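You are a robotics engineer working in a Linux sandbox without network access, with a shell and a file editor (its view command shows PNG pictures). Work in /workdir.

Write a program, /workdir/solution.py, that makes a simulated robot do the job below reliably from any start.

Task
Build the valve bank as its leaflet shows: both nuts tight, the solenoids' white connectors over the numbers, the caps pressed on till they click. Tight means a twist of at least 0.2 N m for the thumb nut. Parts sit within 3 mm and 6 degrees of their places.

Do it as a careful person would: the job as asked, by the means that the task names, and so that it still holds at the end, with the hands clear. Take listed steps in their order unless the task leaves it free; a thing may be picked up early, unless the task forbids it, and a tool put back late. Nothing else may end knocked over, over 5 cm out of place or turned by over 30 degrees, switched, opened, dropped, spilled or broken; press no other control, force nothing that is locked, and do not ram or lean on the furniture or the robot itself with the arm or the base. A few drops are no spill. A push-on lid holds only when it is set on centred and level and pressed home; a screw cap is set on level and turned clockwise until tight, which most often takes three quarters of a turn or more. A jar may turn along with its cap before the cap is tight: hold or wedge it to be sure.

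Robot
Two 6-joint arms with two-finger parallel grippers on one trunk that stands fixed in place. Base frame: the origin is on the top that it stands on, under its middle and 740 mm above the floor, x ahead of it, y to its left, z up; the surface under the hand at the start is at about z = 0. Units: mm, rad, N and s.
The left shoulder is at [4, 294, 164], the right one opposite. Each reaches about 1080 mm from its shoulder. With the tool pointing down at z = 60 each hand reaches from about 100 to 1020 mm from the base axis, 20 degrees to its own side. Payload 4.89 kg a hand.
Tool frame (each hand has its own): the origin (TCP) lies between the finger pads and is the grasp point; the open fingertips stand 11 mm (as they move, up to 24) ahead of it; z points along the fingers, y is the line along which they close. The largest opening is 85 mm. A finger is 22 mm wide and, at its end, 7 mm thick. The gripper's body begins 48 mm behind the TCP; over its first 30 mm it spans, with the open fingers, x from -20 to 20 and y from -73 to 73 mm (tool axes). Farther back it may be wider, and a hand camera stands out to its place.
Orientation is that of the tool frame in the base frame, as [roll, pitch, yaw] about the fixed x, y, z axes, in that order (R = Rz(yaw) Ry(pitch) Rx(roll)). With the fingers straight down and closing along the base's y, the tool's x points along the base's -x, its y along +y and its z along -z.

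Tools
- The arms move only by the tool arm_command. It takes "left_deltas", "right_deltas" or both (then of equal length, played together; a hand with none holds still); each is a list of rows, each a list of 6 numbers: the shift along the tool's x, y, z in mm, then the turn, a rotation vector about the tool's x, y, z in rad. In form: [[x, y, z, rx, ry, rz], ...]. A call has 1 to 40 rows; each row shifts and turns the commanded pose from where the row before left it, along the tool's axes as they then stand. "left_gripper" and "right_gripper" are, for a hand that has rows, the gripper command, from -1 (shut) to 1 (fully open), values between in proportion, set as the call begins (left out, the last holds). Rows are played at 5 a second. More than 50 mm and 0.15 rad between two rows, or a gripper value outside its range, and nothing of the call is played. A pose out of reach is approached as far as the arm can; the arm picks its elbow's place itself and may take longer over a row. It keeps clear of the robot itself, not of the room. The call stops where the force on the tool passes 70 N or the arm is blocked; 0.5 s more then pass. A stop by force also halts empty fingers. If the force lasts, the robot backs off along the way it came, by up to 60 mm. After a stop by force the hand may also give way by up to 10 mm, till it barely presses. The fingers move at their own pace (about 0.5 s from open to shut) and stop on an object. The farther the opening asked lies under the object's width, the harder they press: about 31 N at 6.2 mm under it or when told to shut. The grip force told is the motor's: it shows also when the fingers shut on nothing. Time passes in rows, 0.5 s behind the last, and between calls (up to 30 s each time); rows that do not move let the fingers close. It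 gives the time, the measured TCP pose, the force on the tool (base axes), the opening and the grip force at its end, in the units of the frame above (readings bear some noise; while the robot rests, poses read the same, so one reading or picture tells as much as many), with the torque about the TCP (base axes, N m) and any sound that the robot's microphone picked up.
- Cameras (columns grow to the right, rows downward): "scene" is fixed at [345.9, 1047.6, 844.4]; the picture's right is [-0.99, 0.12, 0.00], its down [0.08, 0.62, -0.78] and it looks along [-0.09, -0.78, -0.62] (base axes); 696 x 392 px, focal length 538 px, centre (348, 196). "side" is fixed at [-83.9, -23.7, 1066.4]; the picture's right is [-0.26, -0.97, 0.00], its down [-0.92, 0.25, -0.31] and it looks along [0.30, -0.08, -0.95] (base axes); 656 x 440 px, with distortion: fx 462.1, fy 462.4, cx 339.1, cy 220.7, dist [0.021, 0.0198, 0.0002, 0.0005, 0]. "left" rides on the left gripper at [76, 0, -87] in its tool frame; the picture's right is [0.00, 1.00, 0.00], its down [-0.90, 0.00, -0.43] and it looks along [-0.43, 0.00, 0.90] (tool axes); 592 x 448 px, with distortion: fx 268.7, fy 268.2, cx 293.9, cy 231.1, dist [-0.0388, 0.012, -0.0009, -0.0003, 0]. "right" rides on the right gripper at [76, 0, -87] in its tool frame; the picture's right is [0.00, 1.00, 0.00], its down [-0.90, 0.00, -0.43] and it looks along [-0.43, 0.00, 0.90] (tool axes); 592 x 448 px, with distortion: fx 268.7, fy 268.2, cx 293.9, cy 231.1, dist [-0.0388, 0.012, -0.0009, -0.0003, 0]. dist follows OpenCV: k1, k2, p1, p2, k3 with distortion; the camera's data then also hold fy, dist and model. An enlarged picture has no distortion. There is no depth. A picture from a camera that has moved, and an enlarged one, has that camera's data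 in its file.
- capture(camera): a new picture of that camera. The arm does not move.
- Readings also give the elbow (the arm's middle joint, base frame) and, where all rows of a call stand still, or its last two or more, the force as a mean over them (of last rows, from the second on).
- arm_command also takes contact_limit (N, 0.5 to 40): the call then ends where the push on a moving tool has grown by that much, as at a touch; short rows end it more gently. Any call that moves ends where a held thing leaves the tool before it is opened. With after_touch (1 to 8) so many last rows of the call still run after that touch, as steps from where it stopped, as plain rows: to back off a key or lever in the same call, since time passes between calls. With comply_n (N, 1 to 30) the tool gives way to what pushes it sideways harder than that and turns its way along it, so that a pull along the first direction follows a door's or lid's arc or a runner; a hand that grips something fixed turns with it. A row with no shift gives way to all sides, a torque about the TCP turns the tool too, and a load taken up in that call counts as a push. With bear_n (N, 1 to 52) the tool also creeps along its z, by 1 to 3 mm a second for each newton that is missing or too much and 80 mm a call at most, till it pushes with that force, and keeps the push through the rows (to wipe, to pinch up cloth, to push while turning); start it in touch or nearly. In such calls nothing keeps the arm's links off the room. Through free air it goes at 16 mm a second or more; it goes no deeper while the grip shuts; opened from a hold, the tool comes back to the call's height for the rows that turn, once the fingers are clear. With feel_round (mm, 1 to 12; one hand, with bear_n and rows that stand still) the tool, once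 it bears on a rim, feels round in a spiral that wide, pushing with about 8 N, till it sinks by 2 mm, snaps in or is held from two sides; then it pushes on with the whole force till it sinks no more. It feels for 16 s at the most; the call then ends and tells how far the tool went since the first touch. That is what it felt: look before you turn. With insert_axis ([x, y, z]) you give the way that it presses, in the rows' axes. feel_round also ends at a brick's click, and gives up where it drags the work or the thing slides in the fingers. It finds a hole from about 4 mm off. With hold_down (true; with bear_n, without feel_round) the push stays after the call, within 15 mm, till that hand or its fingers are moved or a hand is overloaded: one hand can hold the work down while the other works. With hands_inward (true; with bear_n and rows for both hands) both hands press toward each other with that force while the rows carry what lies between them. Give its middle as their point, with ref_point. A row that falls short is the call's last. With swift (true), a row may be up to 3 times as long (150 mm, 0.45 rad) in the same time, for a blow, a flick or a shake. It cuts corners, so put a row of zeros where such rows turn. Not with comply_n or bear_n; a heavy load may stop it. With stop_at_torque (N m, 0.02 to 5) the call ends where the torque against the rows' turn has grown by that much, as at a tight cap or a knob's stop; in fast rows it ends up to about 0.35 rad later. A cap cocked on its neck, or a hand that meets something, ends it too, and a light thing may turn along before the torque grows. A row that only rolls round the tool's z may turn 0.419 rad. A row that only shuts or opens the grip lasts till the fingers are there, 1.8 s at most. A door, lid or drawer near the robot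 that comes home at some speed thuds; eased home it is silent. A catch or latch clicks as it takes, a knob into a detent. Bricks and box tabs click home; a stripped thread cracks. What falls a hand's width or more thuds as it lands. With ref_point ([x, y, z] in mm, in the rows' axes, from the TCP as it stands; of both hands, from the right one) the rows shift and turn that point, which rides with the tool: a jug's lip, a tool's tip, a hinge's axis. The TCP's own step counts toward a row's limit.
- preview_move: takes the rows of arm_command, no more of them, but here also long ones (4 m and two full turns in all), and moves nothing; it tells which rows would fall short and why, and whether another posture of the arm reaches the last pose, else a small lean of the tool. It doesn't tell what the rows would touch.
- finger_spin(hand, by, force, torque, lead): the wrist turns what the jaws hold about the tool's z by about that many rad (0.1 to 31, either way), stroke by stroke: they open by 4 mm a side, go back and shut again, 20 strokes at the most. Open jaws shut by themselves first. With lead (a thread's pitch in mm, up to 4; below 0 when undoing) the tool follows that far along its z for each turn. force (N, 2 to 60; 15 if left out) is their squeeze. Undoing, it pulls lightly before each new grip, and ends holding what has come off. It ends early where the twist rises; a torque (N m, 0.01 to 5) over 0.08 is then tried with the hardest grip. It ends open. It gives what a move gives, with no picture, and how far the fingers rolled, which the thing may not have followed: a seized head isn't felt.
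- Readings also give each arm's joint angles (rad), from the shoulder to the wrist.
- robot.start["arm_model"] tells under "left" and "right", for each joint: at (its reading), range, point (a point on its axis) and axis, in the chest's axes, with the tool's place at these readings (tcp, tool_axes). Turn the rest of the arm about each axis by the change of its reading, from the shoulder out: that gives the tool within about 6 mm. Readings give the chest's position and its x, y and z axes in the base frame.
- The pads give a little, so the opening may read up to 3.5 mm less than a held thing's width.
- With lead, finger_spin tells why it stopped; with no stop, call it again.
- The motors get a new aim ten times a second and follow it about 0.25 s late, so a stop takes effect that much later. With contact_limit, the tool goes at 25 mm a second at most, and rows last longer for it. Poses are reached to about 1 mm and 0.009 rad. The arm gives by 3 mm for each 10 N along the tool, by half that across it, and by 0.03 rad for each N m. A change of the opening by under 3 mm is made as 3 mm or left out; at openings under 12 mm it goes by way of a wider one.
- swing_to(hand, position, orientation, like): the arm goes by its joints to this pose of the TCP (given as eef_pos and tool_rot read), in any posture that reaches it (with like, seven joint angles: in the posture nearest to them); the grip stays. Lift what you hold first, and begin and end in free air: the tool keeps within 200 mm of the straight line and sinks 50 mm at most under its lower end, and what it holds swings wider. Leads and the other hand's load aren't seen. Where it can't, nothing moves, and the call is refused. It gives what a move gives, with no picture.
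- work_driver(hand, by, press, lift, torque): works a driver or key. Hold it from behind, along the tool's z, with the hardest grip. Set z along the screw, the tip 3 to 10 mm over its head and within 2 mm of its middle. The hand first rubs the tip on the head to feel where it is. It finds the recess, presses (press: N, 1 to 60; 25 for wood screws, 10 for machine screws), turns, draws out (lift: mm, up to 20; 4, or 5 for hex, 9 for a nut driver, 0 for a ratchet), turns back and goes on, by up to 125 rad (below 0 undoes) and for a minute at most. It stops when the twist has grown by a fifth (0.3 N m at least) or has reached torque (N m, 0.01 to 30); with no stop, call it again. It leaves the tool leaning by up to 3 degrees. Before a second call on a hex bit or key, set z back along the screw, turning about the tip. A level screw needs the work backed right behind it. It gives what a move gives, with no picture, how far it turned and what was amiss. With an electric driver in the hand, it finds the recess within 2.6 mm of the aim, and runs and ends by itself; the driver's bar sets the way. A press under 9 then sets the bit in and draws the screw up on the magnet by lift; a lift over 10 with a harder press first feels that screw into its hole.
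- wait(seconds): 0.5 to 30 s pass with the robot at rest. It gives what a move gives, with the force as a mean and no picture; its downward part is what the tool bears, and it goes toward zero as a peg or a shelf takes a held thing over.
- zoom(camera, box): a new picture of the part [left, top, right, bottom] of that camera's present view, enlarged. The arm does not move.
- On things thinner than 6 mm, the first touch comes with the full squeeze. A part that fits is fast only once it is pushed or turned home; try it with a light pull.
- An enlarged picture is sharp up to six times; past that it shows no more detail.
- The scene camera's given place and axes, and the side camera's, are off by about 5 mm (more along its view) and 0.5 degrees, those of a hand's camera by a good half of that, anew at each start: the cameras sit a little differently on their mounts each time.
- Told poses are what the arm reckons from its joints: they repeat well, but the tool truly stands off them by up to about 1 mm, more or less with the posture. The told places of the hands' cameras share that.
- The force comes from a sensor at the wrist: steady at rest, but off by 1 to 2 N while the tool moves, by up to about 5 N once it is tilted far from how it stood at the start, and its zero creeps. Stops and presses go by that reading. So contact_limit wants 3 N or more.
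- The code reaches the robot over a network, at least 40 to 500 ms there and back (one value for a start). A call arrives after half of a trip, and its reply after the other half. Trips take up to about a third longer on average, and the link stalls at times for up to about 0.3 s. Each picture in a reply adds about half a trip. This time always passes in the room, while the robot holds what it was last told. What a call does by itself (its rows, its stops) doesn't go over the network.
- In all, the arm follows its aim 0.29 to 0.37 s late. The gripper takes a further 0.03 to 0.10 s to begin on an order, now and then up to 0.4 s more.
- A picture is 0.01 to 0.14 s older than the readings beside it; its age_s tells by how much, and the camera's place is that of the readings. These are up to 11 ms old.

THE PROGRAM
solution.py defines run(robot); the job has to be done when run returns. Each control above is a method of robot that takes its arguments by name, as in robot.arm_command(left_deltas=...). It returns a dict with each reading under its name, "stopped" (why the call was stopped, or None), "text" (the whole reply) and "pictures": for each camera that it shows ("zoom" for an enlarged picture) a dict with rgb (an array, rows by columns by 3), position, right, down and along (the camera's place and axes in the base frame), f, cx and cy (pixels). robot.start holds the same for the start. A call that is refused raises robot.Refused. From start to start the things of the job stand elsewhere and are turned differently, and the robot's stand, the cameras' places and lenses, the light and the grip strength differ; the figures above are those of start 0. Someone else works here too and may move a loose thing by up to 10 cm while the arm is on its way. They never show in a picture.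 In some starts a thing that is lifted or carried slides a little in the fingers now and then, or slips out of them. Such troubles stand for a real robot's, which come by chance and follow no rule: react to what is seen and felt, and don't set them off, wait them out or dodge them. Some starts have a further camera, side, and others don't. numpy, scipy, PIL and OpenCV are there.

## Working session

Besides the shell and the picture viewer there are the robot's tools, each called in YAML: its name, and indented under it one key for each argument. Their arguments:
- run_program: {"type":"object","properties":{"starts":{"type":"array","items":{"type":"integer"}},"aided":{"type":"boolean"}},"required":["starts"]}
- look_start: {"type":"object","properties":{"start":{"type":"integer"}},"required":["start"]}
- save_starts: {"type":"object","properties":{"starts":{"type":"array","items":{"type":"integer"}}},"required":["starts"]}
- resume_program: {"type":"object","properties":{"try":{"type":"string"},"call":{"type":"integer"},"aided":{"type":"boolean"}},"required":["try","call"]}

Start 0 reads:
t: 0.0
left_eef_pos: [558.8, 51.2, 342.2]
left_tool_rot: [-3.142, 0.0, -3.14]
left_wrist_force: [0.0, 0.0, 0.0]
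left_ft_torque: [0.0, 0.0, 0.0]
left_width: 85.2
left_grip_force: 0.1
left_joint angles: [0.419, 0.272, 0.0, 1.272, 1.543, 1.571, 0.421]
left_elbow: [160.9, 366.7, 573.0]
right_eef_pos: [403.3, -390.3, 353.1]
right_tool_rot: [3.142, 0.002, 3.141]
right_wrist_force: [0.0, 0.0, 0.0]
right_ft_torque: [0.0, 0.0, 0.0]
right_width: 85.2
right_grip_force: 0.0
right_joint angles: [-0.314, -0.419, 0.0, 1.88, 1.463, 1.571, -0.314]
right_elbow: [-101.9, -360.0, 551.9]
chest position: [-0.0, -0.1, 164.1]
chest axes: [[1.0, 0.0004, 0.0], [-0.0004, 1.0, 0.0], [0.0, 0.0, 1.0]]
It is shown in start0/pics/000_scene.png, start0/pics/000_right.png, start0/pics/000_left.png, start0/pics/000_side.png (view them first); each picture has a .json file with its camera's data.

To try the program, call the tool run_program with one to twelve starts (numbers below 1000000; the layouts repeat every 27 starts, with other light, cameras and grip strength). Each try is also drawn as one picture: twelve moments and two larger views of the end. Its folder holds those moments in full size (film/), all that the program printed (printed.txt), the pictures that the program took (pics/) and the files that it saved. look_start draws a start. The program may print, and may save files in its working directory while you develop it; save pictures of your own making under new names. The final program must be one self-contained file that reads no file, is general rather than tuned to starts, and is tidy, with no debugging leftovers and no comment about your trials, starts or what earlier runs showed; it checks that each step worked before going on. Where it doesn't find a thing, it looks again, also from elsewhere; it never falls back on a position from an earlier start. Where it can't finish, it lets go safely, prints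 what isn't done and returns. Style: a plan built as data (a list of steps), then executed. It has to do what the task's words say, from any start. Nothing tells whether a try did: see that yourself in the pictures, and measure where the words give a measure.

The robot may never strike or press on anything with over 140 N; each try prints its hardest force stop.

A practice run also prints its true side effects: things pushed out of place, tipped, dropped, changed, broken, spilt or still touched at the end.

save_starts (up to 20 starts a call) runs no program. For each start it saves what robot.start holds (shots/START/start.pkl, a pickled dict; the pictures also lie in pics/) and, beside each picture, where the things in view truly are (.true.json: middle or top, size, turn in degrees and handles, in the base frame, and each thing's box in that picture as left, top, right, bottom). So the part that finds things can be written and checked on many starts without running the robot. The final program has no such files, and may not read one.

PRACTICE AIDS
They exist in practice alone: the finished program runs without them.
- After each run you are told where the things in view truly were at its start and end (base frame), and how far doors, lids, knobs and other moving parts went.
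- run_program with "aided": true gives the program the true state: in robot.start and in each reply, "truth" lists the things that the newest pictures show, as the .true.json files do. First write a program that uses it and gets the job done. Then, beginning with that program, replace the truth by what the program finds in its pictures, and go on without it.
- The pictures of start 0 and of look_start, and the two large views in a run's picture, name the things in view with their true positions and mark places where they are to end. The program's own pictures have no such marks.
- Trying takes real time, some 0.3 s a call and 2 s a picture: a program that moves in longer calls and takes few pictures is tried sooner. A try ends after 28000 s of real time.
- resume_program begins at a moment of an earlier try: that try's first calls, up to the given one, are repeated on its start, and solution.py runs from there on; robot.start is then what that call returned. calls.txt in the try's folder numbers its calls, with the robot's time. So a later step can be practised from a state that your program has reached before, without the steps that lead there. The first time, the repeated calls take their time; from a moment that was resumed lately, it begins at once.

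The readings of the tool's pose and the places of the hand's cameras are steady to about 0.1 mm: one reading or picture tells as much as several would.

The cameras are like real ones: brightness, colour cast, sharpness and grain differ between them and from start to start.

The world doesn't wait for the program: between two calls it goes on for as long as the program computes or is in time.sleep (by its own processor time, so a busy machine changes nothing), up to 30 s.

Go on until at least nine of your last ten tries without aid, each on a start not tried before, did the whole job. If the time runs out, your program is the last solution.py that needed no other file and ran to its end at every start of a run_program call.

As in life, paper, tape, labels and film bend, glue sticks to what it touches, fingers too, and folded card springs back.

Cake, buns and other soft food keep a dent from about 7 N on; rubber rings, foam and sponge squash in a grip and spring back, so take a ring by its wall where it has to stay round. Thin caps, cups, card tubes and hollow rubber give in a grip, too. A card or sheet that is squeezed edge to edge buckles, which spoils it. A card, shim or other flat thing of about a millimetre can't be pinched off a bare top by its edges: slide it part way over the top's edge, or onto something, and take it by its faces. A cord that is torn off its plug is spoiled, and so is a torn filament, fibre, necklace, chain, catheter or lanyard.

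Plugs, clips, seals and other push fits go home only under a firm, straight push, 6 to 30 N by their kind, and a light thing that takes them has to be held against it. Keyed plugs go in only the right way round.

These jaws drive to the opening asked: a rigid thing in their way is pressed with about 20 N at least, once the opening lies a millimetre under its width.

```bash
cd /workdir; ls -laR . | head -50; cat start0/pics/*.json | head -150; nproc; free -g
```

```text
.:
total 16
drwxr-xr-x  4 agent agent 4096 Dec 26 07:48 .
drwxr-xr-x 22 root  root  4096 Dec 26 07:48 ..
drwxr-xr-x  2 agent agent 4096 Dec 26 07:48 pics
drwxr-xr-x  3 agent agent 4096 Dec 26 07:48 start0

./pics:
total 8
drwxr-xr-x 2 agent agent 4096 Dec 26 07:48 .
drwxr-xr-x 4 agent agent 4096 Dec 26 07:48 ..

./start0:
total 12
drwxr-xr-x 3 agent agent 4096 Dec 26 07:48 .
drwxr-xr-x 4 agent agent 4096 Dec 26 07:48 ..
drwxr-xr-x 2 agent agent 4096 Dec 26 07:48 pics

./start0/pics:
total 1512
drwxr-xr-x 2 agent agent   4096 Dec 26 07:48 .
drwxr-xr-x 3 agent agent   4096 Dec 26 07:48 ..
-rw-r--r-- 1 agent agent    266 Jan  1  1970 000_left.json
-rw-r--r-- 1 agent agent 369351 Jan  1  1970 000_left.png
-rw-r--r-- 1 agent agent    271 Jan  1  1970 000_right.json
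-rw-r--r-- 1 agent agent 365070 Jan  1  1970 000_right.png
-rw-r--r-- 1 agent agent    194 Jan  1  1970 000_scene.json
-rw-r--r-- 1 agent agent 384483 Jan  1  1970 000_scene.png
-rw-r--r-- 1 agent agent    270 Jan  1  1970 000_side.json
-rw-r--r-- 1 agent agent 394705 Jan  1  1970 000_side.png
{"position": [482.6, 52.1, 428.3], "right": [0.0001, 1.0, 0.0014], "down": [0.9029, -0.0007, 0.43], "along": [0.43, 0.0012, -0.9029], "f": 268.7, "cx": 293.9, "cy": 231.1, "fy": 268.2, "dist": [-0.0388, 0.012, -0.0009, -0.0003, 0], "model": "radial", "age_s": 0.089}{"position": [326.3, -390.5, 438.9], "right": [0.0002, 1.0, 0.0014], "down": [0.9026, -0.0009, 0.4305], "along": [0.4305, 0.0012, -0.9026], "f": 268.7, "cx": 293.9, "cy": 231.1, "fy": 268.2, "dist": [-0.0388, 0.012, -0.0009, -0.0003, 0], "model": "radial", "age_s": 0.08}{"position": [345.9, 1047.6, 844.4], "right": [-0.9927, 0.121, 0.0], "down": [0.0752, 0.6165, -0.7837], "along": [-0.0948, -0.778, -0.6211], "f": 538.5, "cx": 348.0, "cy": 196.0, "age_s": 0.077}{"position": [-83.9, -23.7, 1066.4], "right": [-0.2584, -0.966, 0.0], "down": [-0.9198, 0.246, -0.3056], "along": [0.2953, -0.079, -0.9521], "f": 462.1, "cx": 339.1, "cy": 220.7, "fy": 462.4, "dist": [0.021, 0.0198, 0.0002, 0.0005, 0], "model": "radial", "age_s": 0.076}2
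               total        used        free      shared  buff/cache   available
Mem:               3           0           3           0           0           3
Swap:              0           0           0
```

View /workdir/start0/pics/000_scene.png

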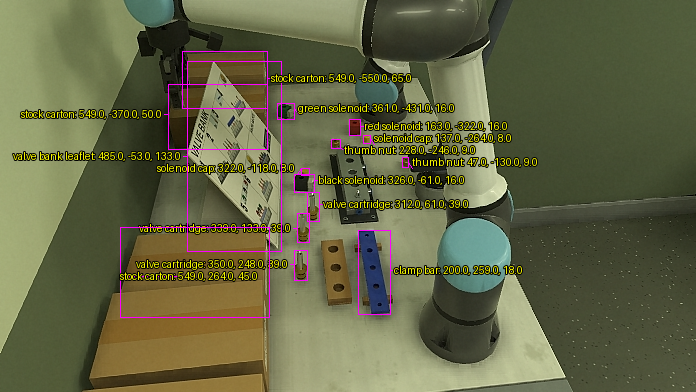

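View /workdir/start0/pics/000_right.png

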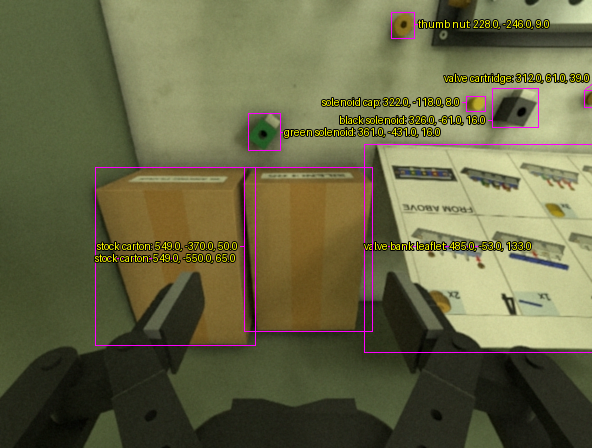

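View /workdir/start0/pics/000_left.png

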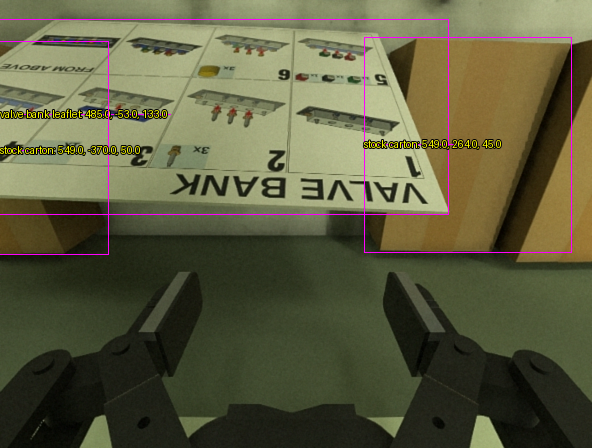

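View /workdir/start0/pics/000_side.png

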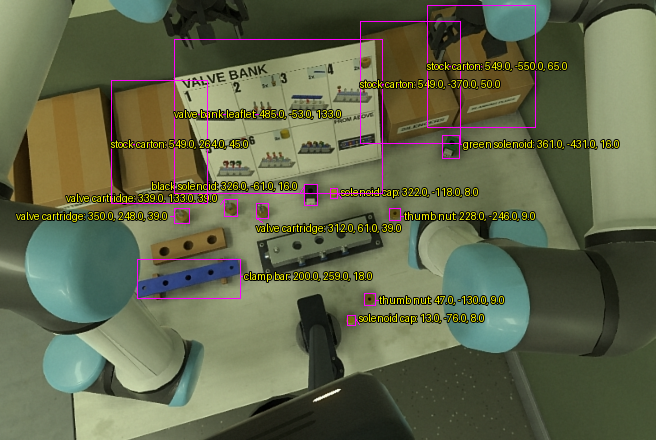

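save_starts:
  starts: [0,1,2,3,4,5,6,7,8,9,10,11,12,13,14,15,16,17,18,19]

```text
shots/0: start.pkl, pics/000_scene.true.json, pics/000_right.true.json, pics/000_left.true.json, pics/000_side.true.json
shots/1: start.pkl, pics/000_scene.true.json, pics/000_right.true.json, pics/000_left.true.json, pics/000_side.true.json
shots/2: start.pkl, pics/000_scene.true.json, pics/000_right.true.json, pics/000_left.true.json, pics/000_side.true.json
shots/3: start.pkl, pics/000_scene.true.json, pics/000_right.true.json, pics/000_left.true.json, pics/000_side.true.json
shots/4: start.pkl, pics/000_scene.true.json, pics/000_right.true.json, pics/000_left.true.json, pics/000_side.true.json
shots/5: start.pkl, pics/000_scene.true.json, pics/000_right.true.json, pics/000_left.true.json, pics/000_side.true.json
shots/6: start.pkl, pics/000_scene.true.json, pics/000_right.true.json, pics/000_left.true.json, pics/000_side.true.json
shots/7: start.pkl, pics/000_scene.true.json, pics/000_right.true.json, pics/000_left.true.json, pics/000_side.true.json
shots/8: start.pkl, pics/000_scene.true.json, pics/000_right.true.json, pics/000_left.true.json, pics/000_side.true.json
shots/9: start.pkl, pics/000_scene.true.json, pics/000_right.true.json, pics/000_left.true.json, pics/000_side.true.json
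shots/10: start.pkl, pics/000_scene.true.json, pics/000_right.true.json, pics/000_left.true.json, pics/000_side.true.json
shots/11: start.pkl, pics/000_scene.true.json, pics/000_right.true.json, pics/000_left.true.json, pics/000_side.true.json
shots/12: start.pkl, pics/000_scene.true.json, pics/000_right.true.json, pics/000_left.true.json, pics/000_side.true.json
shots/13: start.pkl, pics/000_scene.true.json, pics/000_right.true.json, pics/000_left.true.json, pics/000_side.true.json
shots/14: start.pkl, pics/000_scene.true.json, pics/000_right.true.json, pics/000_left.true.json, pics/000_side.true.json
shots/15: start.pkl, pics/000_scene.true.json, pics/000_right.true.json, pics/000_left.true.json, pics/000_side.true.json
shots/16: start.pkl, pics/000_scene.true.json, pics/000_right.true.json, pics/000_left.true.json, pics/000_side.true.json
shots/17: start.pkl, pics/000_scene.true.json, pics/000_right.true.json, pics/000_left.true.json, pics/000_side.true.json
shots/18: start.pkl, pics/000_scene.true.json, pics/000_right.true.json, pics/000_left.true.json, pics/000_side.true.json
shots/19: start.pkl, pics/000_scene.true.json, pics/000_right.true.json, pics/000_left.true.json, pics/000_side.true.json
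```

```bash
cd /workdir; ls -R shots | head -40; for f in shots/0/pics/*.true.json; do echo $f; cat $f; echo; done
```

```text
shots:
0
1
10
11
12
13
14
15
16
17
18
19
2
3
4
5
6
7
8
9

shots/0:
pics
start.pkl

shots/0/pics:
000_left.json
000_left.png
000_left.true.json
000_right.json
000_right.png
000_right.true.json
000_scene.json
000_scene.png
000_scene.true.json
000_side.json
000_side.png
000_side.true.json

shots/0/pics/000_left.true.json
{"time_s": 0.0, "things": [{"name": "valve cartridge", "centre": [312.0, 61.0, 39.0], "size": [28.0, 28.0, 77.0], "yaw": -15.0, "tilt": 0, "foot_top_z": [0.0, 77.0]}, {"name": "valve cartridge", "centre": [350.0, 248.0, 39.0], "size": [28.0, 28.0, 77.0], "yaw": -160.0, "tilt": 0, "foot_top_z": [0.0, 77.0]}, {"name": "valve cartridge", "centre": [339.0, 133.0, 39.0], "size": [28.0, 28.0, 77.0], "yaw": 61.0, "tilt": 0, "foot_top_z": [0.0, 77.0]}, {"name": "clamp bar", "centre": [200.0, 259.0, 18.0], "size": [232.0, 36.0, 8.0], "yaw": -91.0, "tilt": 0, "foot_top_z": [14.0, 22.0]}, {"name": "red solenoid", "centre": [163.0, -322.0, 16.0], "size": [30.0, 46.0, 32.0], "yaw": -3.0, "tilt": 0, "foot_top_z": [0.0, 32.0]}, {"name": "black solenoid", "centre": [326.0, -61.0, 16.0], "size": [30.0, 46.0, 32.0], "yaw": -104.0, "tilt": 0, "foot_top_z": [0.0, 32.0]}, {"name": "green solenoid", "centre": [361.0, -431.0, 16.0], "size": [30.0, 46.0, 32.0], "yaw": -128.0, "tilt": 0, "foot_top_z": [0.0, 32.0]}, {"name": "thumb nut", "centre": [47.0, -130.0, 9.0], "size": [25.0, 25.0, 18.0], "yaw": -53.0, "tilt": 0, "foot_top_z": [0.0, 18.0]}, {"name": "thumb nut", "centre": [228.0, -246.0, 9.0], "size": [25.0, 25.0, 18.0], "yaw": -14.0, "tilt": 0, "foot_top_z": [0.0, 18.0]}, {"name": "solenoid cap", "centre": [137.0, -264.0, 8.0], "size": [19.0, 19.0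, 16.0], "yaw": 153.0, "tilt": 0, "foot_top_z": [0.0, 16.0]}, {"name": "solenoid cap", "centre": [322.0, -118.0, 8.0], "size": [19.0, 19.0, 16.0], "yaw": -91.0, "tilt": 0, "foot_top_z": [0.0, 16.0]}, {"name": "solenoid cap", "centre": [13.0, -76.0, 8.0], "size": [19.0, 19.0, 16.0], "yaw": -72.0, "tilt": 0, "foot_top_z": [0.0, 16.0]}, {"name": "valve bank leaflet", "centre": [485.0, -53.0, 133.0], "size": [420.0, 193.0, 265.0], "yaw": -92.0, "tilt": 0, "foot_top_z": [0.0, 265.0], "box": [-12, 19, 448, 214]}, {"name": "stock carton", "centre": [549.0, -370.0, 50.0], "size": [170.0, 260.0, 100.0], "yaw": -89.0, "tilt": 0, "foot_top_z": [0.0, 100.0], "box": [-12, 41, 108, 254]}, {"name": "stock carton", "centre": [549.0, -550.0, 65.0], "size": [170.0, 260.0, 130.0], "yaw": -90.0, "tilt": 0, "foot_top_z": [0.0, 130.0]}, {"name": "stock carton", "centre": [549.0, 264.0, 45.0], "size": [170.0, 260.0, 90.0], "yaw": -91.0, "tilt": 0, "foot_top_z": [0.0, 90.0], "box": [364, 37, 571, 252]}]}
shots/0/pics/000_right.true.json
{"time_s": 0.0, "things": [{"name": "valve cartridge", "centre": [312.0, 61.0, 39.0], "size": [28.0, 28.0, 77.0], "yaw": -15.0, "tilt": 0, "foot_top_z": [0.0, 77.0], "box": [584, 90, 599, 107]}, {"name": "valve cartridge", "centre": [350.0, 248.0, 39.0], "size": [28.0, 28.0, 77.0], "yaw": -160.0, "tilt": 0, "foot_top_z": [0.0, 77.0]}, {"name": "valve cartridge", "centre": [339.0, 133.0, 39.0], "size": [28.0, 28.0, 77.0], "yaw": 61.0, "tilt": 0, "foot_top_z": [0.0, 77.0]}, {"name": "clamp bar", "centre": [200.0, 259.0, 18.0], "size": [232.0, 36.0, 8.0], "yaw": -91.0, "tilt": 0, "foot_top_z": [14.0, 22.0]}, {"name": "red solenoid", "centre": [163.0, -322.0, 16.0], "size": [30.0, 46.0, 32.0], "yaw": -3.0, "tilt": 0, "foot_top_z": [0.0, 32.0]}, {"name": "black solenoid",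 "centre": [326.0, -61.0, 16.0], "size": [30.0, 46.0, 32.0], "yaw": -104.0, "tilt": 0, "foot_top_z": [0.0, 32.0], "box": [492, 88, 538, 127]}, {"name": "green solenoid", "centre": [361.0, -431.0, 16.0], "size": [30.0, 46.0, 32.0], "yaw": -128.0, "tilt": 0, "foot_top_z": [0.0, 32.0], "box": [248, 113, 280, 150]}, {"name": "thumb nut", "centre": [47.0, -130.0, 9.0], "size": [25.0, 25.0, 18.0], "yaw": -53.0, "tilt": 0, "foot_top_z": [0.0, 18.0]}, {"name": "thumb nut", "centre": [228.0, -246.0, 9.0], "size": [25.0, 25.0, 18.0], "yaw": -14.0, "tilt": 0, "foot_top_z": [0.0, 18.0], "box": [391, 12, 414, 38]}, {"name": "solenoid cap", "centre": [137.0, -264.0, 8.0], "size": [19.0, 19.0, 16.0], "yaw": 153.0, "tilt": 0, "foot_top_z": [0.0, 16.0]}, {"name": "solenoid cap", "centre": [322.0, -118.0, 8.0], "size": [19.0, 19.0, 16.0], "yaw": -91.0, "tilt": 0, "foot_top_z": [0.0, 16.0], "box": [466, 96, 485, 111]}, {"name": "solenoid cap", "centre": [13.0, -76.0, 8.0], "size": [19.0, 19.0, 16.0], "yaw": -72.0, "tilt": 0, "foot_top_z": [0.0, 16.0]}, {"name": "valve bank leaflet", "centre": [485.0, -53.0, 133.0], "size": [420.0, 193.0, 265.0], "yaw": -92.0, "tilt": 0, "foot_top_z": [0.0, 265.0], "box": [364, 144, 599, 352]}, {"name": "stock carton", "centre": [549.0, -370.0, 50.0], "size": [170.0, 260.0, 100.0], "yaw": -89.0, "tilt": 0, "foot_top_z": [0.0, 100.0], "box": [244, 167, 372, 331]}, {"name": "stock carton", "centre": [549.0, -550.0, 65.0], "size": [170.0, 260.0, 130.0], "yaw": -90.0, "tilt": 0, "foot_top_z": [0.0, 130.0], "box": [95, 167, 255, 345]}, {"name": "stock carton", "centre": [549.0, 264.0, 45.0], "size": [170.0, 260.0, 90.0], "yaw": -91.0, "tilt": 0, "foot_top_z": [0.0, 90.0]}]}
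shots/0/pics/000_scene.true.json
{"time_s": 0.0, "things": [{"name": "valve cartridge", "centre": [312.0, 61.0, 39.0], "size": [28.0, 28.0, 77.0], "yaw": -15.0, "tilt": 0, "foot_top_z": [0.0, 77.0], "box": [307, 192, 319, 221]}, {"name": "valve cartridge", "centre": [350.0, 248.0, 39.0], "size": [28.0, 28.0, 77.0], "yaw": -160.0, "tilt": 0, "foot_top_z": [0.0, 77.0], "box": [294, 250, 307, 280]}, {"name": "valve cartridge", "centre": [339.0, 133.0, 39.0], "size": [28.0, 28.0, 77.0], "yaw": 61.0, "tilt": 0, "foot_top_z": [0.0, 77.0], "box": [297, 213, 309, 242]}, {"name": "clamp bar", "centre": [200.0, 259.0, 18.0], "size": [232.0, 36.0, 8.0], "yaw": -91.0, "tilt": 0, "foot_top_z": [14.0, 22.0], "box": [358, 230, 390, 314]}, {"name": "red solenoid", "centre": [163.0, -322.0, 16.0], "size": [30.0, 46.0, 32.0], "yaw": -3.0, "tilt": 0, "foot_top_z": [0.0, 32.0], "box": [349, 119, 360, 135]}, {"name": "black solenoid", "centre": [326.0, -61.0, 16.0], "size": [30.0, 46.0, 32.0], "yaw": -104.0, "tilt": 0, "foot_top_z": [0.0, 32.0], "box": [294, 174, 314, 192]}, {"name": "green solenoid", "centre": [361.0, -431.0, 16.0], "size": [30.0, 46.0, 32.0], "yaw": -128.0, "tilt": 0, "foot_top_z": [0.0, 32.0], "box": [277, 103, 294, 119]}, {"name": "thumb nut", "centre": [47.0, -130.0, 9.0], "size": [25.0, 25.0, 18.0], "yaw": -53.0, "tilt": 0, "foot_top_z": [0.0, 18.0], "box": [402, 157, 408, 167]}, {"name": "thumb nut", "centre": [228.0, -246.0, 9.0], "size": [25.0, 25.0, 18.0], "yaw": -14.0, "tilt": 0, "foot_top_z": [0.0, 18.0], "box": [331, 139, 340, 148]}, {"name": "solenoid cap", "centre": [137.0, -264.0, 8.0], "size": [19.0, 19.0, 16.0], "yaw": 153.0, "tilt": 0, "foot_top_z": [0.0, 16.0], "box": [363, 135, 370, 143]}, {"name": "solenoid cap", "centre": [322.0, -118.0, 8.0], "size":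 [19.0, 19.0, 16.0], "yaw": -91.0, "tilt": 0, "foot_top_z": [0.0, 16.0], "box": [301, 168, 309, 175]}, {"name": "solenoid cap", "centre": [13.0, -76.0, 8.0], "size": [19.0, 19.0, 16.0], "yaw": -72.0, "tilt": 0, "foot_top_z": [0.0, 16.0]}, {"name": "valve bank leaflet", "centre": [485.0, -53.0, 133.0], "size": [420.0, 193.0, 265.0], "yaw": -92.0, "tilt": 0, "foot_top_z": [0.0, 265.0], "box": [187, 61, 281, 251]}, {"name": "stock carton", "centre": [549.0, -370.0, 50.0], "size": [170.0, 260.0, 100.0], "yaw": -89.0, "tilt": 0, "foot_top_z": [0.0, 100.0], "box": [168, 84, 267, 149]}, {"name": "stock carton", "centre": [549.0, -550.0, 65.0], "size": [170.0, 260.0, 130.0], "yaw": -90.0, "tilt": 0, "foot_top_z": [0.0, 130.0], "box": [182, 51, 267, 108]}, {"name": "stock carton", "centre": [549.0, 264.0, 45.0], "size": [170.0, 260.0, 90.0], "yaw": -91.0, "tilt": 0, "foot_top_z": [0.0, 90.0], "box": [120, 227, 269, 317]}]}
shots/0/pics/000_side.true.json
{"time_s": 0.0, "things": [{"name": "valve cartridge", "centre": [312.0, 61.0, 39.0], "size": [28.0, 28.0, 77.0], "yaw": -15.0, "tilt": 0, "foot_top_z": [0.0, 77.0], "box": [256, 203, 268, 218]}, {"name": "valve cartridge", "centre": [350.0, 248.0, 39.0], "size": [28.0, 28.0, 77.0], "yaw": -160.0, "tilt": 0, "foot_top_z": [0.0, 77.0], "box": [174, 208, 189, 223]}, {"name": "valve cartridge", "centre": [339.0, 133.0, 39.0], "size": [28.0, 28.0, 77.0], "yaw": 61.0, "tilt": 0, "foot_top_z": [0.0, 77.0], "box": [224, 199, 237, 216]}, {"name": "clamp bar", "centre": [200.0, 259.0, 18.0], "size": [232.0, 36.0, 8.0], "yaw": -91.0, "tilt": 0, "foot_top_z": [14.0, 22.0], "box": [137, 259, 240, 298]}, {"name": "red solenoid", "centre": [163.0, -322.0, 16.0], "size": [30.0, 46.0, 32.0], "yaw": -3.0, "tilt": 0, "foot_top_z": [0.0, 32.0]}, {"name":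 "black solenoid", "centre": [326.0, -61.0, 16.0], "size": [30.0, 46.0, 32.0], "yaw": -104.0, "tilt": 0, "foot_top_z": [0.0, 32.0], "box": [304, 184, 317, 205]}, {"name": "green solenoid", "centre": [361.0, -431.0, 16.0], "size": [30.0, 46.0, 32.0], "yaw": -128.0, "tilt": 0, "foot_top_z": [0.0, 32.0], "box": [442, 135, 459, 158]}, {"name": "thumb nut", "centre": [47.0, -130.0, 9.0], "size": [25.0, 25.0, 18.0], "yaw": -53.0, "tilt": 0, "foot_top_z": [0.0, 18.0], "box": [364, 293, 375, 305]}, {"name": "thumb nut", "centre": [228.0, -246.0, 9.0], "size": [25.0, 25.0, 18.0], "yaw": -14.0, "tilt": 0, "foot_top_z": [0.0, 18.0], "box": [389, 208, 400, 220]}, {"name": "solenoid cap", "centre": [137.0, -264.0, 8.0], "size": [19.0, 19.0, 16.0], "yaw": 153.0, "tilt": 0, "foot_top_z": [0.0, 16.0]}, {"name": "solenoid cap", "centre": [322.0, -118.0, 8.0], "size": [19.0, 19.0, 16.0], "yaw": -91.0, "tilt": 0, "foot_top_z": [0.0, 16.0], "box": [330, 188, 337, 198]}, {"name": "solenoid cap", "centre": [13.0, -76.0, 8.0], "size": [19.0, 19.0, 16.0], "yaw": -72.0, "tilt": 0, "foot_top_z": [0.0, 16.0], "box": [347, 315, 355, 325]}, {"name": "valve bank leaflet", "centre": [485.0, -53.0, 133.0], "size": [420.0, 193.0, 265.0], "yaw": -92.0, "tilt": 0, "foot_top_z": [0.0, 265.0], "box": [174, 39, 382, 193]}, {"name": "stock carton", "centre": [549.0, -370.0, 50.0], "size": [170.0, 260.0, 100.0], "yaw": -89.0, "tilt": 0, "foot_top_z": [0.0, 100.0], "box": [360, 21, 460, 143]}, {"name": "stock carton", "centre": [549.0, -550.0, 65.0], "size": [170.0, 260.0, 130.0], "yaw": -90.0, "tilt": 0, "foot_top_z": [0.0, 130.0], "box": [427, 5, 535, 127]}, {"name": "stock carton", "centre": [549.0, 264.0, 45.0], "size": [170.0, 260.0, 90.0], "yaw": -91.0, "tilt": 0, "foot_top_z": [0.0, 90.0], "box": [111, 80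, 207, 203]}]}
```

save_starts:
  starts: [20,21,22,23,24,25,26,27,28,29,30,31,32,33,34,35,36,37,38,39]

```text
shots/20: start.pkl, pics/000_scene.true.json, pics/000_right.true.json, pics/000_left.true.json, pics/000_side.true.json
shots/21: start.pkl, pics/000_scene.true.json, pics/000_right.true.json, pics/000_left.true.json, pics/000_side.true.json
shots/22: start.pkl, pics/000_scene.true.json, pics/000_right.true.json, pics/000_left.true.json, pics/000_side.true.json
shots/23: start.pkl, pics/000_scene.true.json, pics/000_right.true.json, pics/000_left.true.json, pics/000_side.true.json
shots/24: start.pkl, pics/000_scene.true.json, pics/000_right.true.json, pics/000_left.true.json, pics/000_side.true.json
shots/25: start.pkl, pics/000_scene.true.json, pics/000_right.true.json, pics/000_left.true.json, pics/000_side.true.json
shots/26: start.pkl, pics/000_scene.true.json, pics/000_right.true.json, pics/000_left.true.json, pics/000_side.true.json
shots/27: start.pkl, pics/000_scene.true.json, pics/000_right.true.json, pics/000_left.true.json, pics/000_side.true.json
shots/28: start.pkl, pics/000_scene.true.json, pics/000_right.true.json, pics/000_left.true.json, pics/000_side.true.json
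shots/29: start.pkl, pics/000_scene.true.json, pics/000_right.true.json, pics/000_left.true.json, pics/000_side.true.json
shots/30: start.pkl, pics/000_scene.true.json, pics/000_right.true.json, pics/000_left.true.json, pics/000_side.true.json
shots/31: start.pkl, pics/000_scene.true.json, pics/000_right.true.json, pics/000_left.true.json, pics/000_side.true.json
shots/32: start.pkl, pics/000_scene.true.json, pics/000_right.true.json, pics/000_left.true.json, pics/000_side.true.json
shots/33: start.pkl, pics/000_scene.true.json, pics/000_right.true.json, pics/000_left.true.json, pics/000_side.true.json
shots/34: start.pkl, pics/000_scene.true.json, pics/000_right.true.json, pics/000_left.true.json, pics/000_side.true.json
shots/35: start.pkl, pics/000_scene.true.json, pics/000_right.true.json, pics/000_left.true.json, pics/000_side.true.json
shots/36: start.pkl, pics/000_scene.true.json, pics/000_right.true.json, pics/000_left.true.json, pics/000_side.true.json
shots/37: start.pkl, pics/000_scene.true.json, pics/000_right.true.json, pics/000_left.true.json, pics/000_side.true.json
shots/38: start.pkl, pics/000_scene.true.json, pics/000_right.true.json, pics/000_left.true.json, pics/000_side.true.json
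shots/39: start.pkl, pics/000_scene.true.json, pics/000_right.true.json, pics/000_left.true.json, pics/000_side.true.json
```

```bash
cd /workdir; cat > solution.py <<'EOF'
def run(robot):
    print({k:v for k,v in robot.start.items() if k not in('pictures','truth')})
    print(robot.start['pictures'].keys())
    for box in ([170,30,280,120],[260,30,390,120],[170,110,290,200],[270,100,390,190],[250,200,390,300],[130,190,260,310]):
        r=robot.zoom(camera='side',box=box)
    print(r['text'])
    print({k:v for k,v in r['pictures']['zoom'].items() if k!='rgb'}, r['pictures']['zoom']['rgb'].shape)
    for box in ([0,0,230,200],[200,0,460,220]):
        r=robot.zoom(camera='left',box=box)
    print({k:v for k,v in r['pictures']['zoom'].items() if k!='rgb'}, r['pictures']['zoom']['rgb'].shape)
    r=robot.zoom(camera='scene',box=[280,140,400,230])
    r=robot.zoom(camera='scene',box=[280,220,410,320])
    r=robot.zoom(camera='scene',box=[170,50,300,260])
    print(r['text'])
EOF
python3 -c "
import pickle
d=pickle.load(open('shots/0/start.pkl','rb'))
for k,v in d.items():
    if k!='pictures': print(k,v)
"
```

```text
stopped None
text t: 0.0
left_eef_pos: [558.8, 51.2, 342.2]
left_tool_rot: [-3.142, 0.0, -3.14]
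left_wrist_force: [0.0, 0.0, 0.0]
left_ft_torque: [0.0, 0.0, 0.0]
left_width: 85.2
left_grip_force: 0.1
left_joint angles: [0.419, 0.272, 0.0, 1.272, 1.543, 1.571, 0.421]
left_elbow: [160.9, 366.7, 573.0]
right_eef_pos: [403.3, -390.3, 353.1]
right_tool_rot: [3.142, 0.002, 3.141]
right_wrist_force: [0.0, 0.0, 0.0]
right_ft_torque: [0.0, 0.0, 0.0]
right_width: 85.2
right_grip_force: 0.0
right_joint angles: [-0.314, -0.419, 0.0, 1.88, 1.463, 1.571, -0.314]
right_elbow: [-101.9, -360.0, 551.9]
chest position: [-0.0, -0.1, 164.1]
chest axes: [[1.0, 0.0004, 0.0], [-0.0004, 1.0, 0.0], [0.0, 0.0, 1.0]]
t 0.0
left_eef_pos [558.8, 51.2, 342.2]
left_tool_rot [-3.142, 0.0, -3.14]
left_wrist_force [0.0, 0.0, 0.0]
left_ft_torque [0.0, 0.0, 0.0]
left_width 85.2
left_grip_force 0.1
left_joint angles [0.419, 0.272, 0.0, 1.272, 1.543, 1.571, 0.421]
left_elbow [160.9, 366.7, 573.0]
right_eef_pos [403.3, -390.3, 353.1]
right_tool_rot [3.142, 0.002, 3.141]
right_wrist_force [0.0, 0.0, 0.0]
right_ft_torque [0.0, 0.0, 0.0]
right_width 85.2
right_grip_force 0.0
right_joint angles [-0.314, -0.419, 0.0, 1.88, 1.463, 1.571, -0.314]
right_elbow [-101.9, -360.0, 551.9]
chest position [-0.0, -0.1, 164.1]
chest axes [[1.0, 0.0004, 0.0], [-0.0004, 1.0, 0.0], [0.0, 0.0, 1.0]]
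arm_model {'left': {'at': [0.4194, 0.27157, 0.0, 1.27182, 1.54357, 1.5708, 0.41993], 'range': [[-2.96706, 2.96706], [-1.65806, 1.95477], [0.0, 0.0], [0.03491, 2.86234], [-1.15192, 4.76475], [-2.96706, 2.96706], [-3.05433, 3.05433]], 'point': [[60.0, 420.0, 0.0], [3.8, 294.0, 0.0], [3.8, 294.0, 0.0], [161.3, 367.2, 409.5], [519.2, 207.7, 420.2], [467.5, 91.7, 420.2], [558.8, 50.9, 320.3]], 'axis': [[0.0, 0.0, -1.0], [0.4071, 0.9134, 0.0], [0.0, 0.0, 0.0], [0.4071, 0.9134, 0.0], [-0.4071, -0.9134, 0.0], [0.9134, -0.4071, 0.0003], [-0.0003, 0.0001, 1.0]], 'slides': [False, False, False, False, False, False, False], 'tcp': [558.9, 50.9, 178.2], 'tool_axes': [[-1.0, -0.0006, -0.0003], [-0.0006, 1.0, -0.0001], [0.0003, -0.0001, -1.0]]}, 'right': {'at': [-0.31381, -0.41836, 0.0, 1.88007, 1.46259, 1.57045, -0.31381], 'range': [[-2.96706, 2.96706], [-1.65806, 1.95477], [0.0, 0.0], [0.03491, 2.86234], [-1.15192, 4.76475], [-2.96706, 2.96706], [-3.05433, 3.05433]], 'point': [[60.0, -420.0, 0.0], [102.6, -288.7, 0.0], [102.6, -288.7, 0.0], [-102.1, -360.0, 388.4], [268.5, -480.3, 431.1], [307.8, -359.5, 431.1], [403.0, -390.4, 331.2]], 'axis': [[0.0, 0.0, 1.0], [0.3088, 0.9511, 0.0], [0.0, 0.0, 0.0], [0.3088, 0.9511, 0.0], [-0.3088, -0.9511, 0.0], [-0.9511, 0.3088, -0.0009], [0.0009, 0.0, -1.0]], 'slides': [False, False, False, False, False, False, False], 'tcp': [403.1, -390.4, 189.1], 'tool_axes': [[-1.0, 0.0, -0.0009], [0.0, 1.0, 0.0], [0.0009, 0.0, -1.0]]}}
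```

run_program:
  starts: [0]
  aided: true

```text
start 0: the program ran to its end; ended at 4 s after 11 calls; force stops 0; side effects: none; picture: runs/003_start0/film.png
truly, at the start (base frame, mm): valve cartridge middle [312.0, 61.0, 39.0], turned -15.0 degrees; valve cartridge middle [350.0, 248.0, 39.0], turned -160.0 degrees; valve cartridge middle [339.0, 133.0, 39.0], turned 61.0 degrees; clamp bar middle [200.0, 259.0, 18.0], turned -91.0 degrees; red solenoid middle [163.0, -322.0, 16.0], turned -3.0 degrees; black solenoid middle [326.0, -61.0, 16.0], turned -104.0 degrees; green solenoid middle [361.0, -431.0, 16.0], turned -128.0 degrees; thumb nut middle [47.0, -130.0, 9.0], turned -53.0 degrees; thumb nut middle [228.0, -246.0, 9.0], turned -14.0 degrees; solenoid cap middle [137.0, -264.0, 8.0], turned 153.0 degrees; solenoid cap middle [322.0, -118.0, 8.0], turned -91.0 degrees; solenoid cap middle [13.0, -76.0, 8.0], turned -72.0 degrees; valve bank leaflet middle [485.0, -53.0, 133.0], turned -92.0 degrees; stock carton middle [549.0, -370.0, 50.0], turned -89.0 degrees; stock carton middle [549.0, -550.0, 65.0], turned -90.0 degrees; stock carton middle [549.0, 264.0, 45.0], turned -91.0 degrees
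truly, at the end (base frame, mm): valve cartridge middle [312.0, 61.0, 39.0], turned -15.0 degrees; valve cartridge middle [350.0, 248.0, 39.0], turned -160.0 degrees; valve cartridge middle [339.0, 133.0, 39.0], turned 61.0 degrees; clamp bar middle [200.0, 259.0, 18.0], turned -91.0 degrees; red solenoid middle [163.0, -322.0, 16.0], turned -3.0 degrees; black solenoid middle [326.0, -61.0, 16.0], turned -104.0 degrees; green solenoid middle [361.0, -431.0, 16.0], turned -128.0 degrees; thumb nut middle [47.0, -130.0, 9.0], turned -53.0 degrees; thumb nut middle [228.0, -246.0, 9.0], turned -14.0 degrees; solenoid cap middle [137.0, -264.0, 8.0], turned 153.0 degrees; solenoid cap middle [322.0, -118.0, 8.0], turned -91.0 degrees; solenoid cap middle [13.0, -76.0, 8.0], turned -72.0 degrees; valve bank leaflet middle [485.0, -53.0, 133.0], turned -92.0 degrees; stock carton middle [549.0, -370.0, 50.0], turned -89.0 degrees; stock carton middle [549.0, -550.0, 65.0], turned -90.0 degrees; stock carton middle [549.0, 264.0, 45.0], turned -91.0 degrees
t_tool_rot': [3.142, 0.002, 3.141], 'right_wrist_force': [0.0, 0.0, 0.0], 'right_ft_torque': [0.0, 0.0, 0.0], 'right_width': 85.2, 'right_grip_force': 0.0, 'right_joint angles': [-0.314, -0.419, 0.0, 1.88, 1.463, 1.571, -0.314], 'right_elbow': [-101.9, -360.0, 551.9], 'chest position': [-0.0, -0.1, 164.1], 'chest axes': [[1.0, 0.0004, 0.0], [-0.0004, 1.0, 0.0], [0.0, 0.0, 1.0]], 'arm_model': {'left': {'at': [0.4194, 0.27157, 0.0, 1.27182, 1.54357, 1.5708, 0.41993], 'range': [[-2.96706, 2.96706], [-1.65806, 1.95477], [0.0, 0.0], [0.03491, 2.86234], [-1.15192, 4.76475], [-2.96706, 2.96706], [-3.05433, 3.05433]], 'point': [[60.0, 420.0, 0.0], [3.8, 294.0, 0.0], [3.8, 294.0, 0.0], [161.3, 367.2, 409.5], [519.2, 207.7, 420.2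], [467.5, 91.7, 420.2], [558.8, 50.9, 320.3]], 'axis': [[0.0, 0.0, -1.0], [0.4071, 0.9134, 0.0], [0.0, 0.0, 0.0], [0.4071, 0.9134, 0.0], [-0.4071, -0.9134, 0.0], [0.9134, -0.4071, 0.0003], [-0.0003, 0.0001, 1.0]], 'slides': [False, False, False, False, False, False, False], 'tcp': [558.9, 50.9, 178.2], 'tool_axes': [[-1.0, -0.0006, -0.0003], [-0.0006, 1.0, -0.0001], [0.0003, -0.0001, -1.0]]}, 'right': {'at': [-0.31381, -0.41836, 0.0, 1.88007, 1.46259, 1.57045, -0.31381], 'range': [[-2.96706, 2.96706], [-1.65806, 1.95477], [0.0, 0.0], [0.03491, 2.86234], [-1.15192, 4.76475], [-2.96706, 2.96706], [-3.05433, 3.05433]], 'point': [[60.0, -420.0, 0.0], [102.6, -288.7, 0.0], [102.6, -288.7, 0.0], [-102.1, -360.0, 388.4], [268.5, -480.3, 431.1], [307.8, -359.5, 431.1], [403.0, -390.4, 331.2]], 'axis': [[0.0, 0.0, 1.0], [0.3088, 0.9511, 0.0], [0.0, 0.0, 0.0], [0.3088, 0.9511, 0.0], [-0.3088, -0.9511, 0.0], [-0.9511, 0.3088, -0.0009], [0.0009, 0.0, -1.0]], 'slides': [False, False, False, False, False, False, False], 'tcp': [403.1, -390.4, 189.1], 'tool_axes': [[-1.0, 0.0, -0.0009], [0.0, 1.0, 0.0], [0.0009, 0.0, -1.0]]}}}
dict_keys(['scene', 'right', 'left', 'side'])
3.71 times; it has an f, cx and cy of its own
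{'position': array([ -83.9,  -23.7, 1066.4]), 'right': array([-0.2584, -0.966 ,  0.    ]), 'down': array([-0.9198,  0.246 , -0.3056]), 'along': array([ 0.2953, -0.079 , -0.9521]), 'f': 1712.4, 'cx': 859.9, 'cy': 113.4, 'age_s': 0.07} (444, 656, 3)
{'position': array([482.6,  52.1, 428.2]), 'right': array([1.0e-04, 1.0e+00, 1.4e-03]), 'down': array([ 9.029e-01, -7.000e-04,  4.299e-01]), 'along': array([ 0.4299,  0.0012, -0.9029]), 'f': 533.7, 'cx': 221.6, 'cy': 472.5, 'age_s': 0.091} (450, 592, 3)
1.87 times; it has an f, cx and cy of its own
```

```bash
cd /workdir; ls runs/* runs/003_start0/pics; cat runs/003_start0/calls.txt
```

```text
runs/003_start0:
calls.txt
film
film.png
pics
printed.txt
solution.py

runs/003_start0/pics:
000_left.json
000_left.png
000_right.json
000_right.png
000_scene.json
000_scene.png
000_side.json
000_side.png
001_zoom.json
001_zoom.png
002_zoom.json
002_zoom.png
003_zoom.json
003_zoom.png
004_zoom.json
004_zoom.png
005_zoom.json
005_zoom.png
006_zoom.json
006_zoom.png
007_zoom.json
007_zoom.png
008_zoom.json
008_zoom.png
009_zoom.json
009_zoom.png
010_zoom.json
010_zoom.png
011_zoom.json
011_zoom.png
1 0.2 s zoom
2 0.5 s zoom
3 0.9 s zoom
4 1.2 s zoom
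5 1.6 s zoom
6 2.0 s zoom
7 2.4 s zoom
8 2.7 s zoom
9 3.1 s zoom
10 3.5 s zoom
11 3.9 s zoom
```

View /workdir/runs/003_start0/film.png

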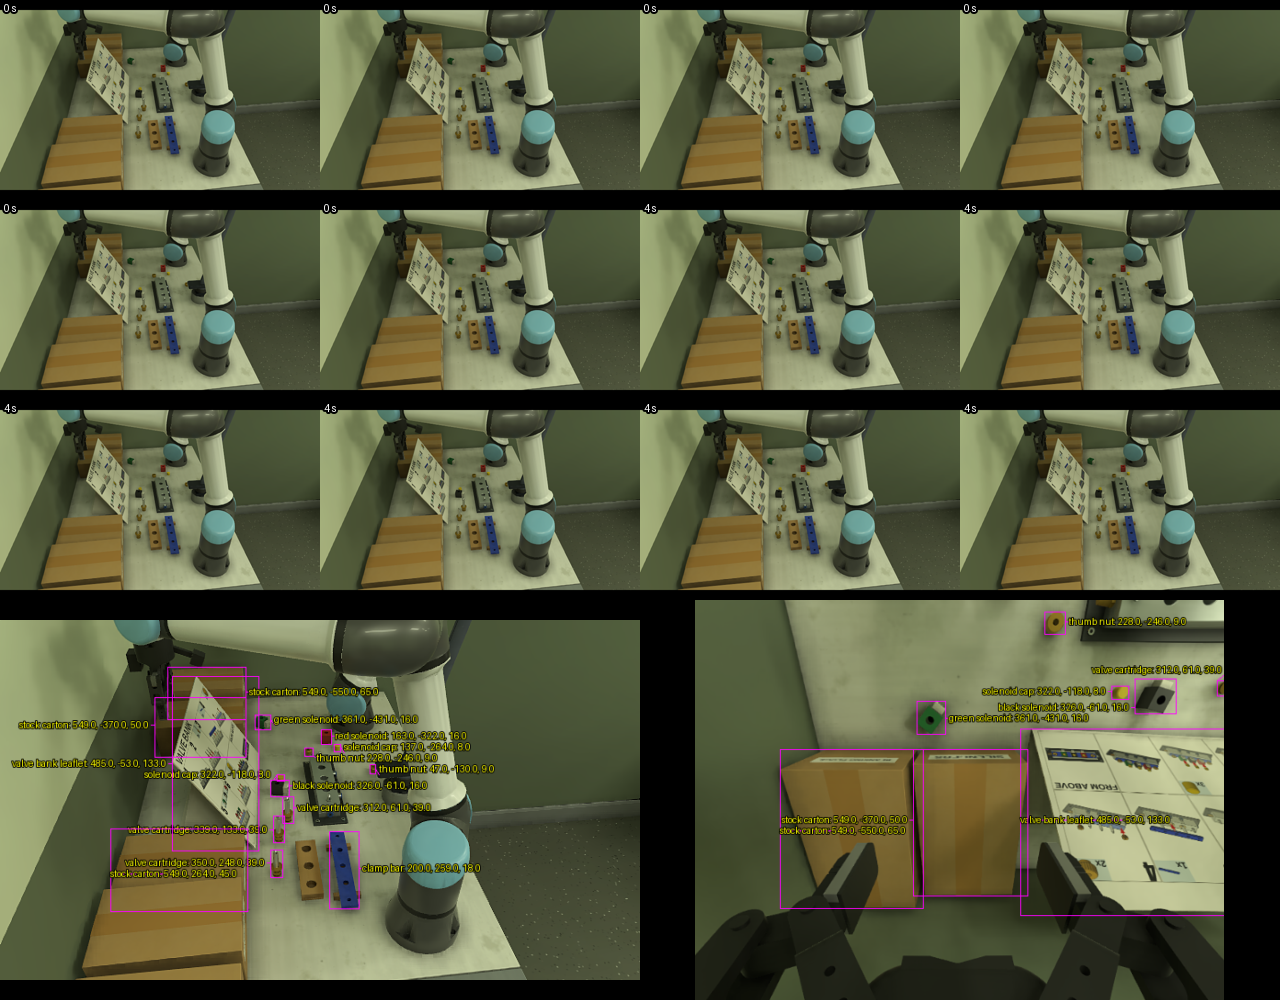

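```bash
cd /workdir; mkdir -p tmp dev; cat > dev/mont.py <<'EOF'
import sys
from PIL import Image, ImageDraw
def mont(files,out,cols=2,w=None,labels=None):
    ims=[Image.open(f).convert('RGB') if isinstance(f,str) else Image.fromarray(f) for f in files]
    if w: ims=[i.resize((w,int(i.height*w/i.width)),Image.LANCZOS) for i in ims]
    W=max(i.width for i in ims);H=max(i.height for i in ims)
    rows=(len(ims)+cols-1)//cols
    o=Image.new('RGB',(W*cols,H*rows))
    d=ImageDraw.Draw(o)
    for k,i in enumerate(ims):
        o.paste(i,((k%cols)*W,(k//cols)*H))
        l=labels[k] if labels else (files[k].replace('runs/','').replace('shots/','').replace('/pics','') if isinstance(files[k],str) else str(k))
        d.text(((k%cols)*W+2,(k//cols)*H+2),l,fill=(255,0,255))
    o.save(out)
if __name__=='__main__':
    mont(sys.argv[4:],sys.argv[1],int(sys.argv[2]),int(sys.argv[3]))
EOF
P=runs/003_start0/pics; python3 dev/mont.py tmp/a.png 2 0 $P/00[1-4]_zoom.png;  python3 dev/mont.py tmp/b.png 2 0 $P/00[569]_zoom.png $P/010_zoom.png
```

```text
(no output)
```

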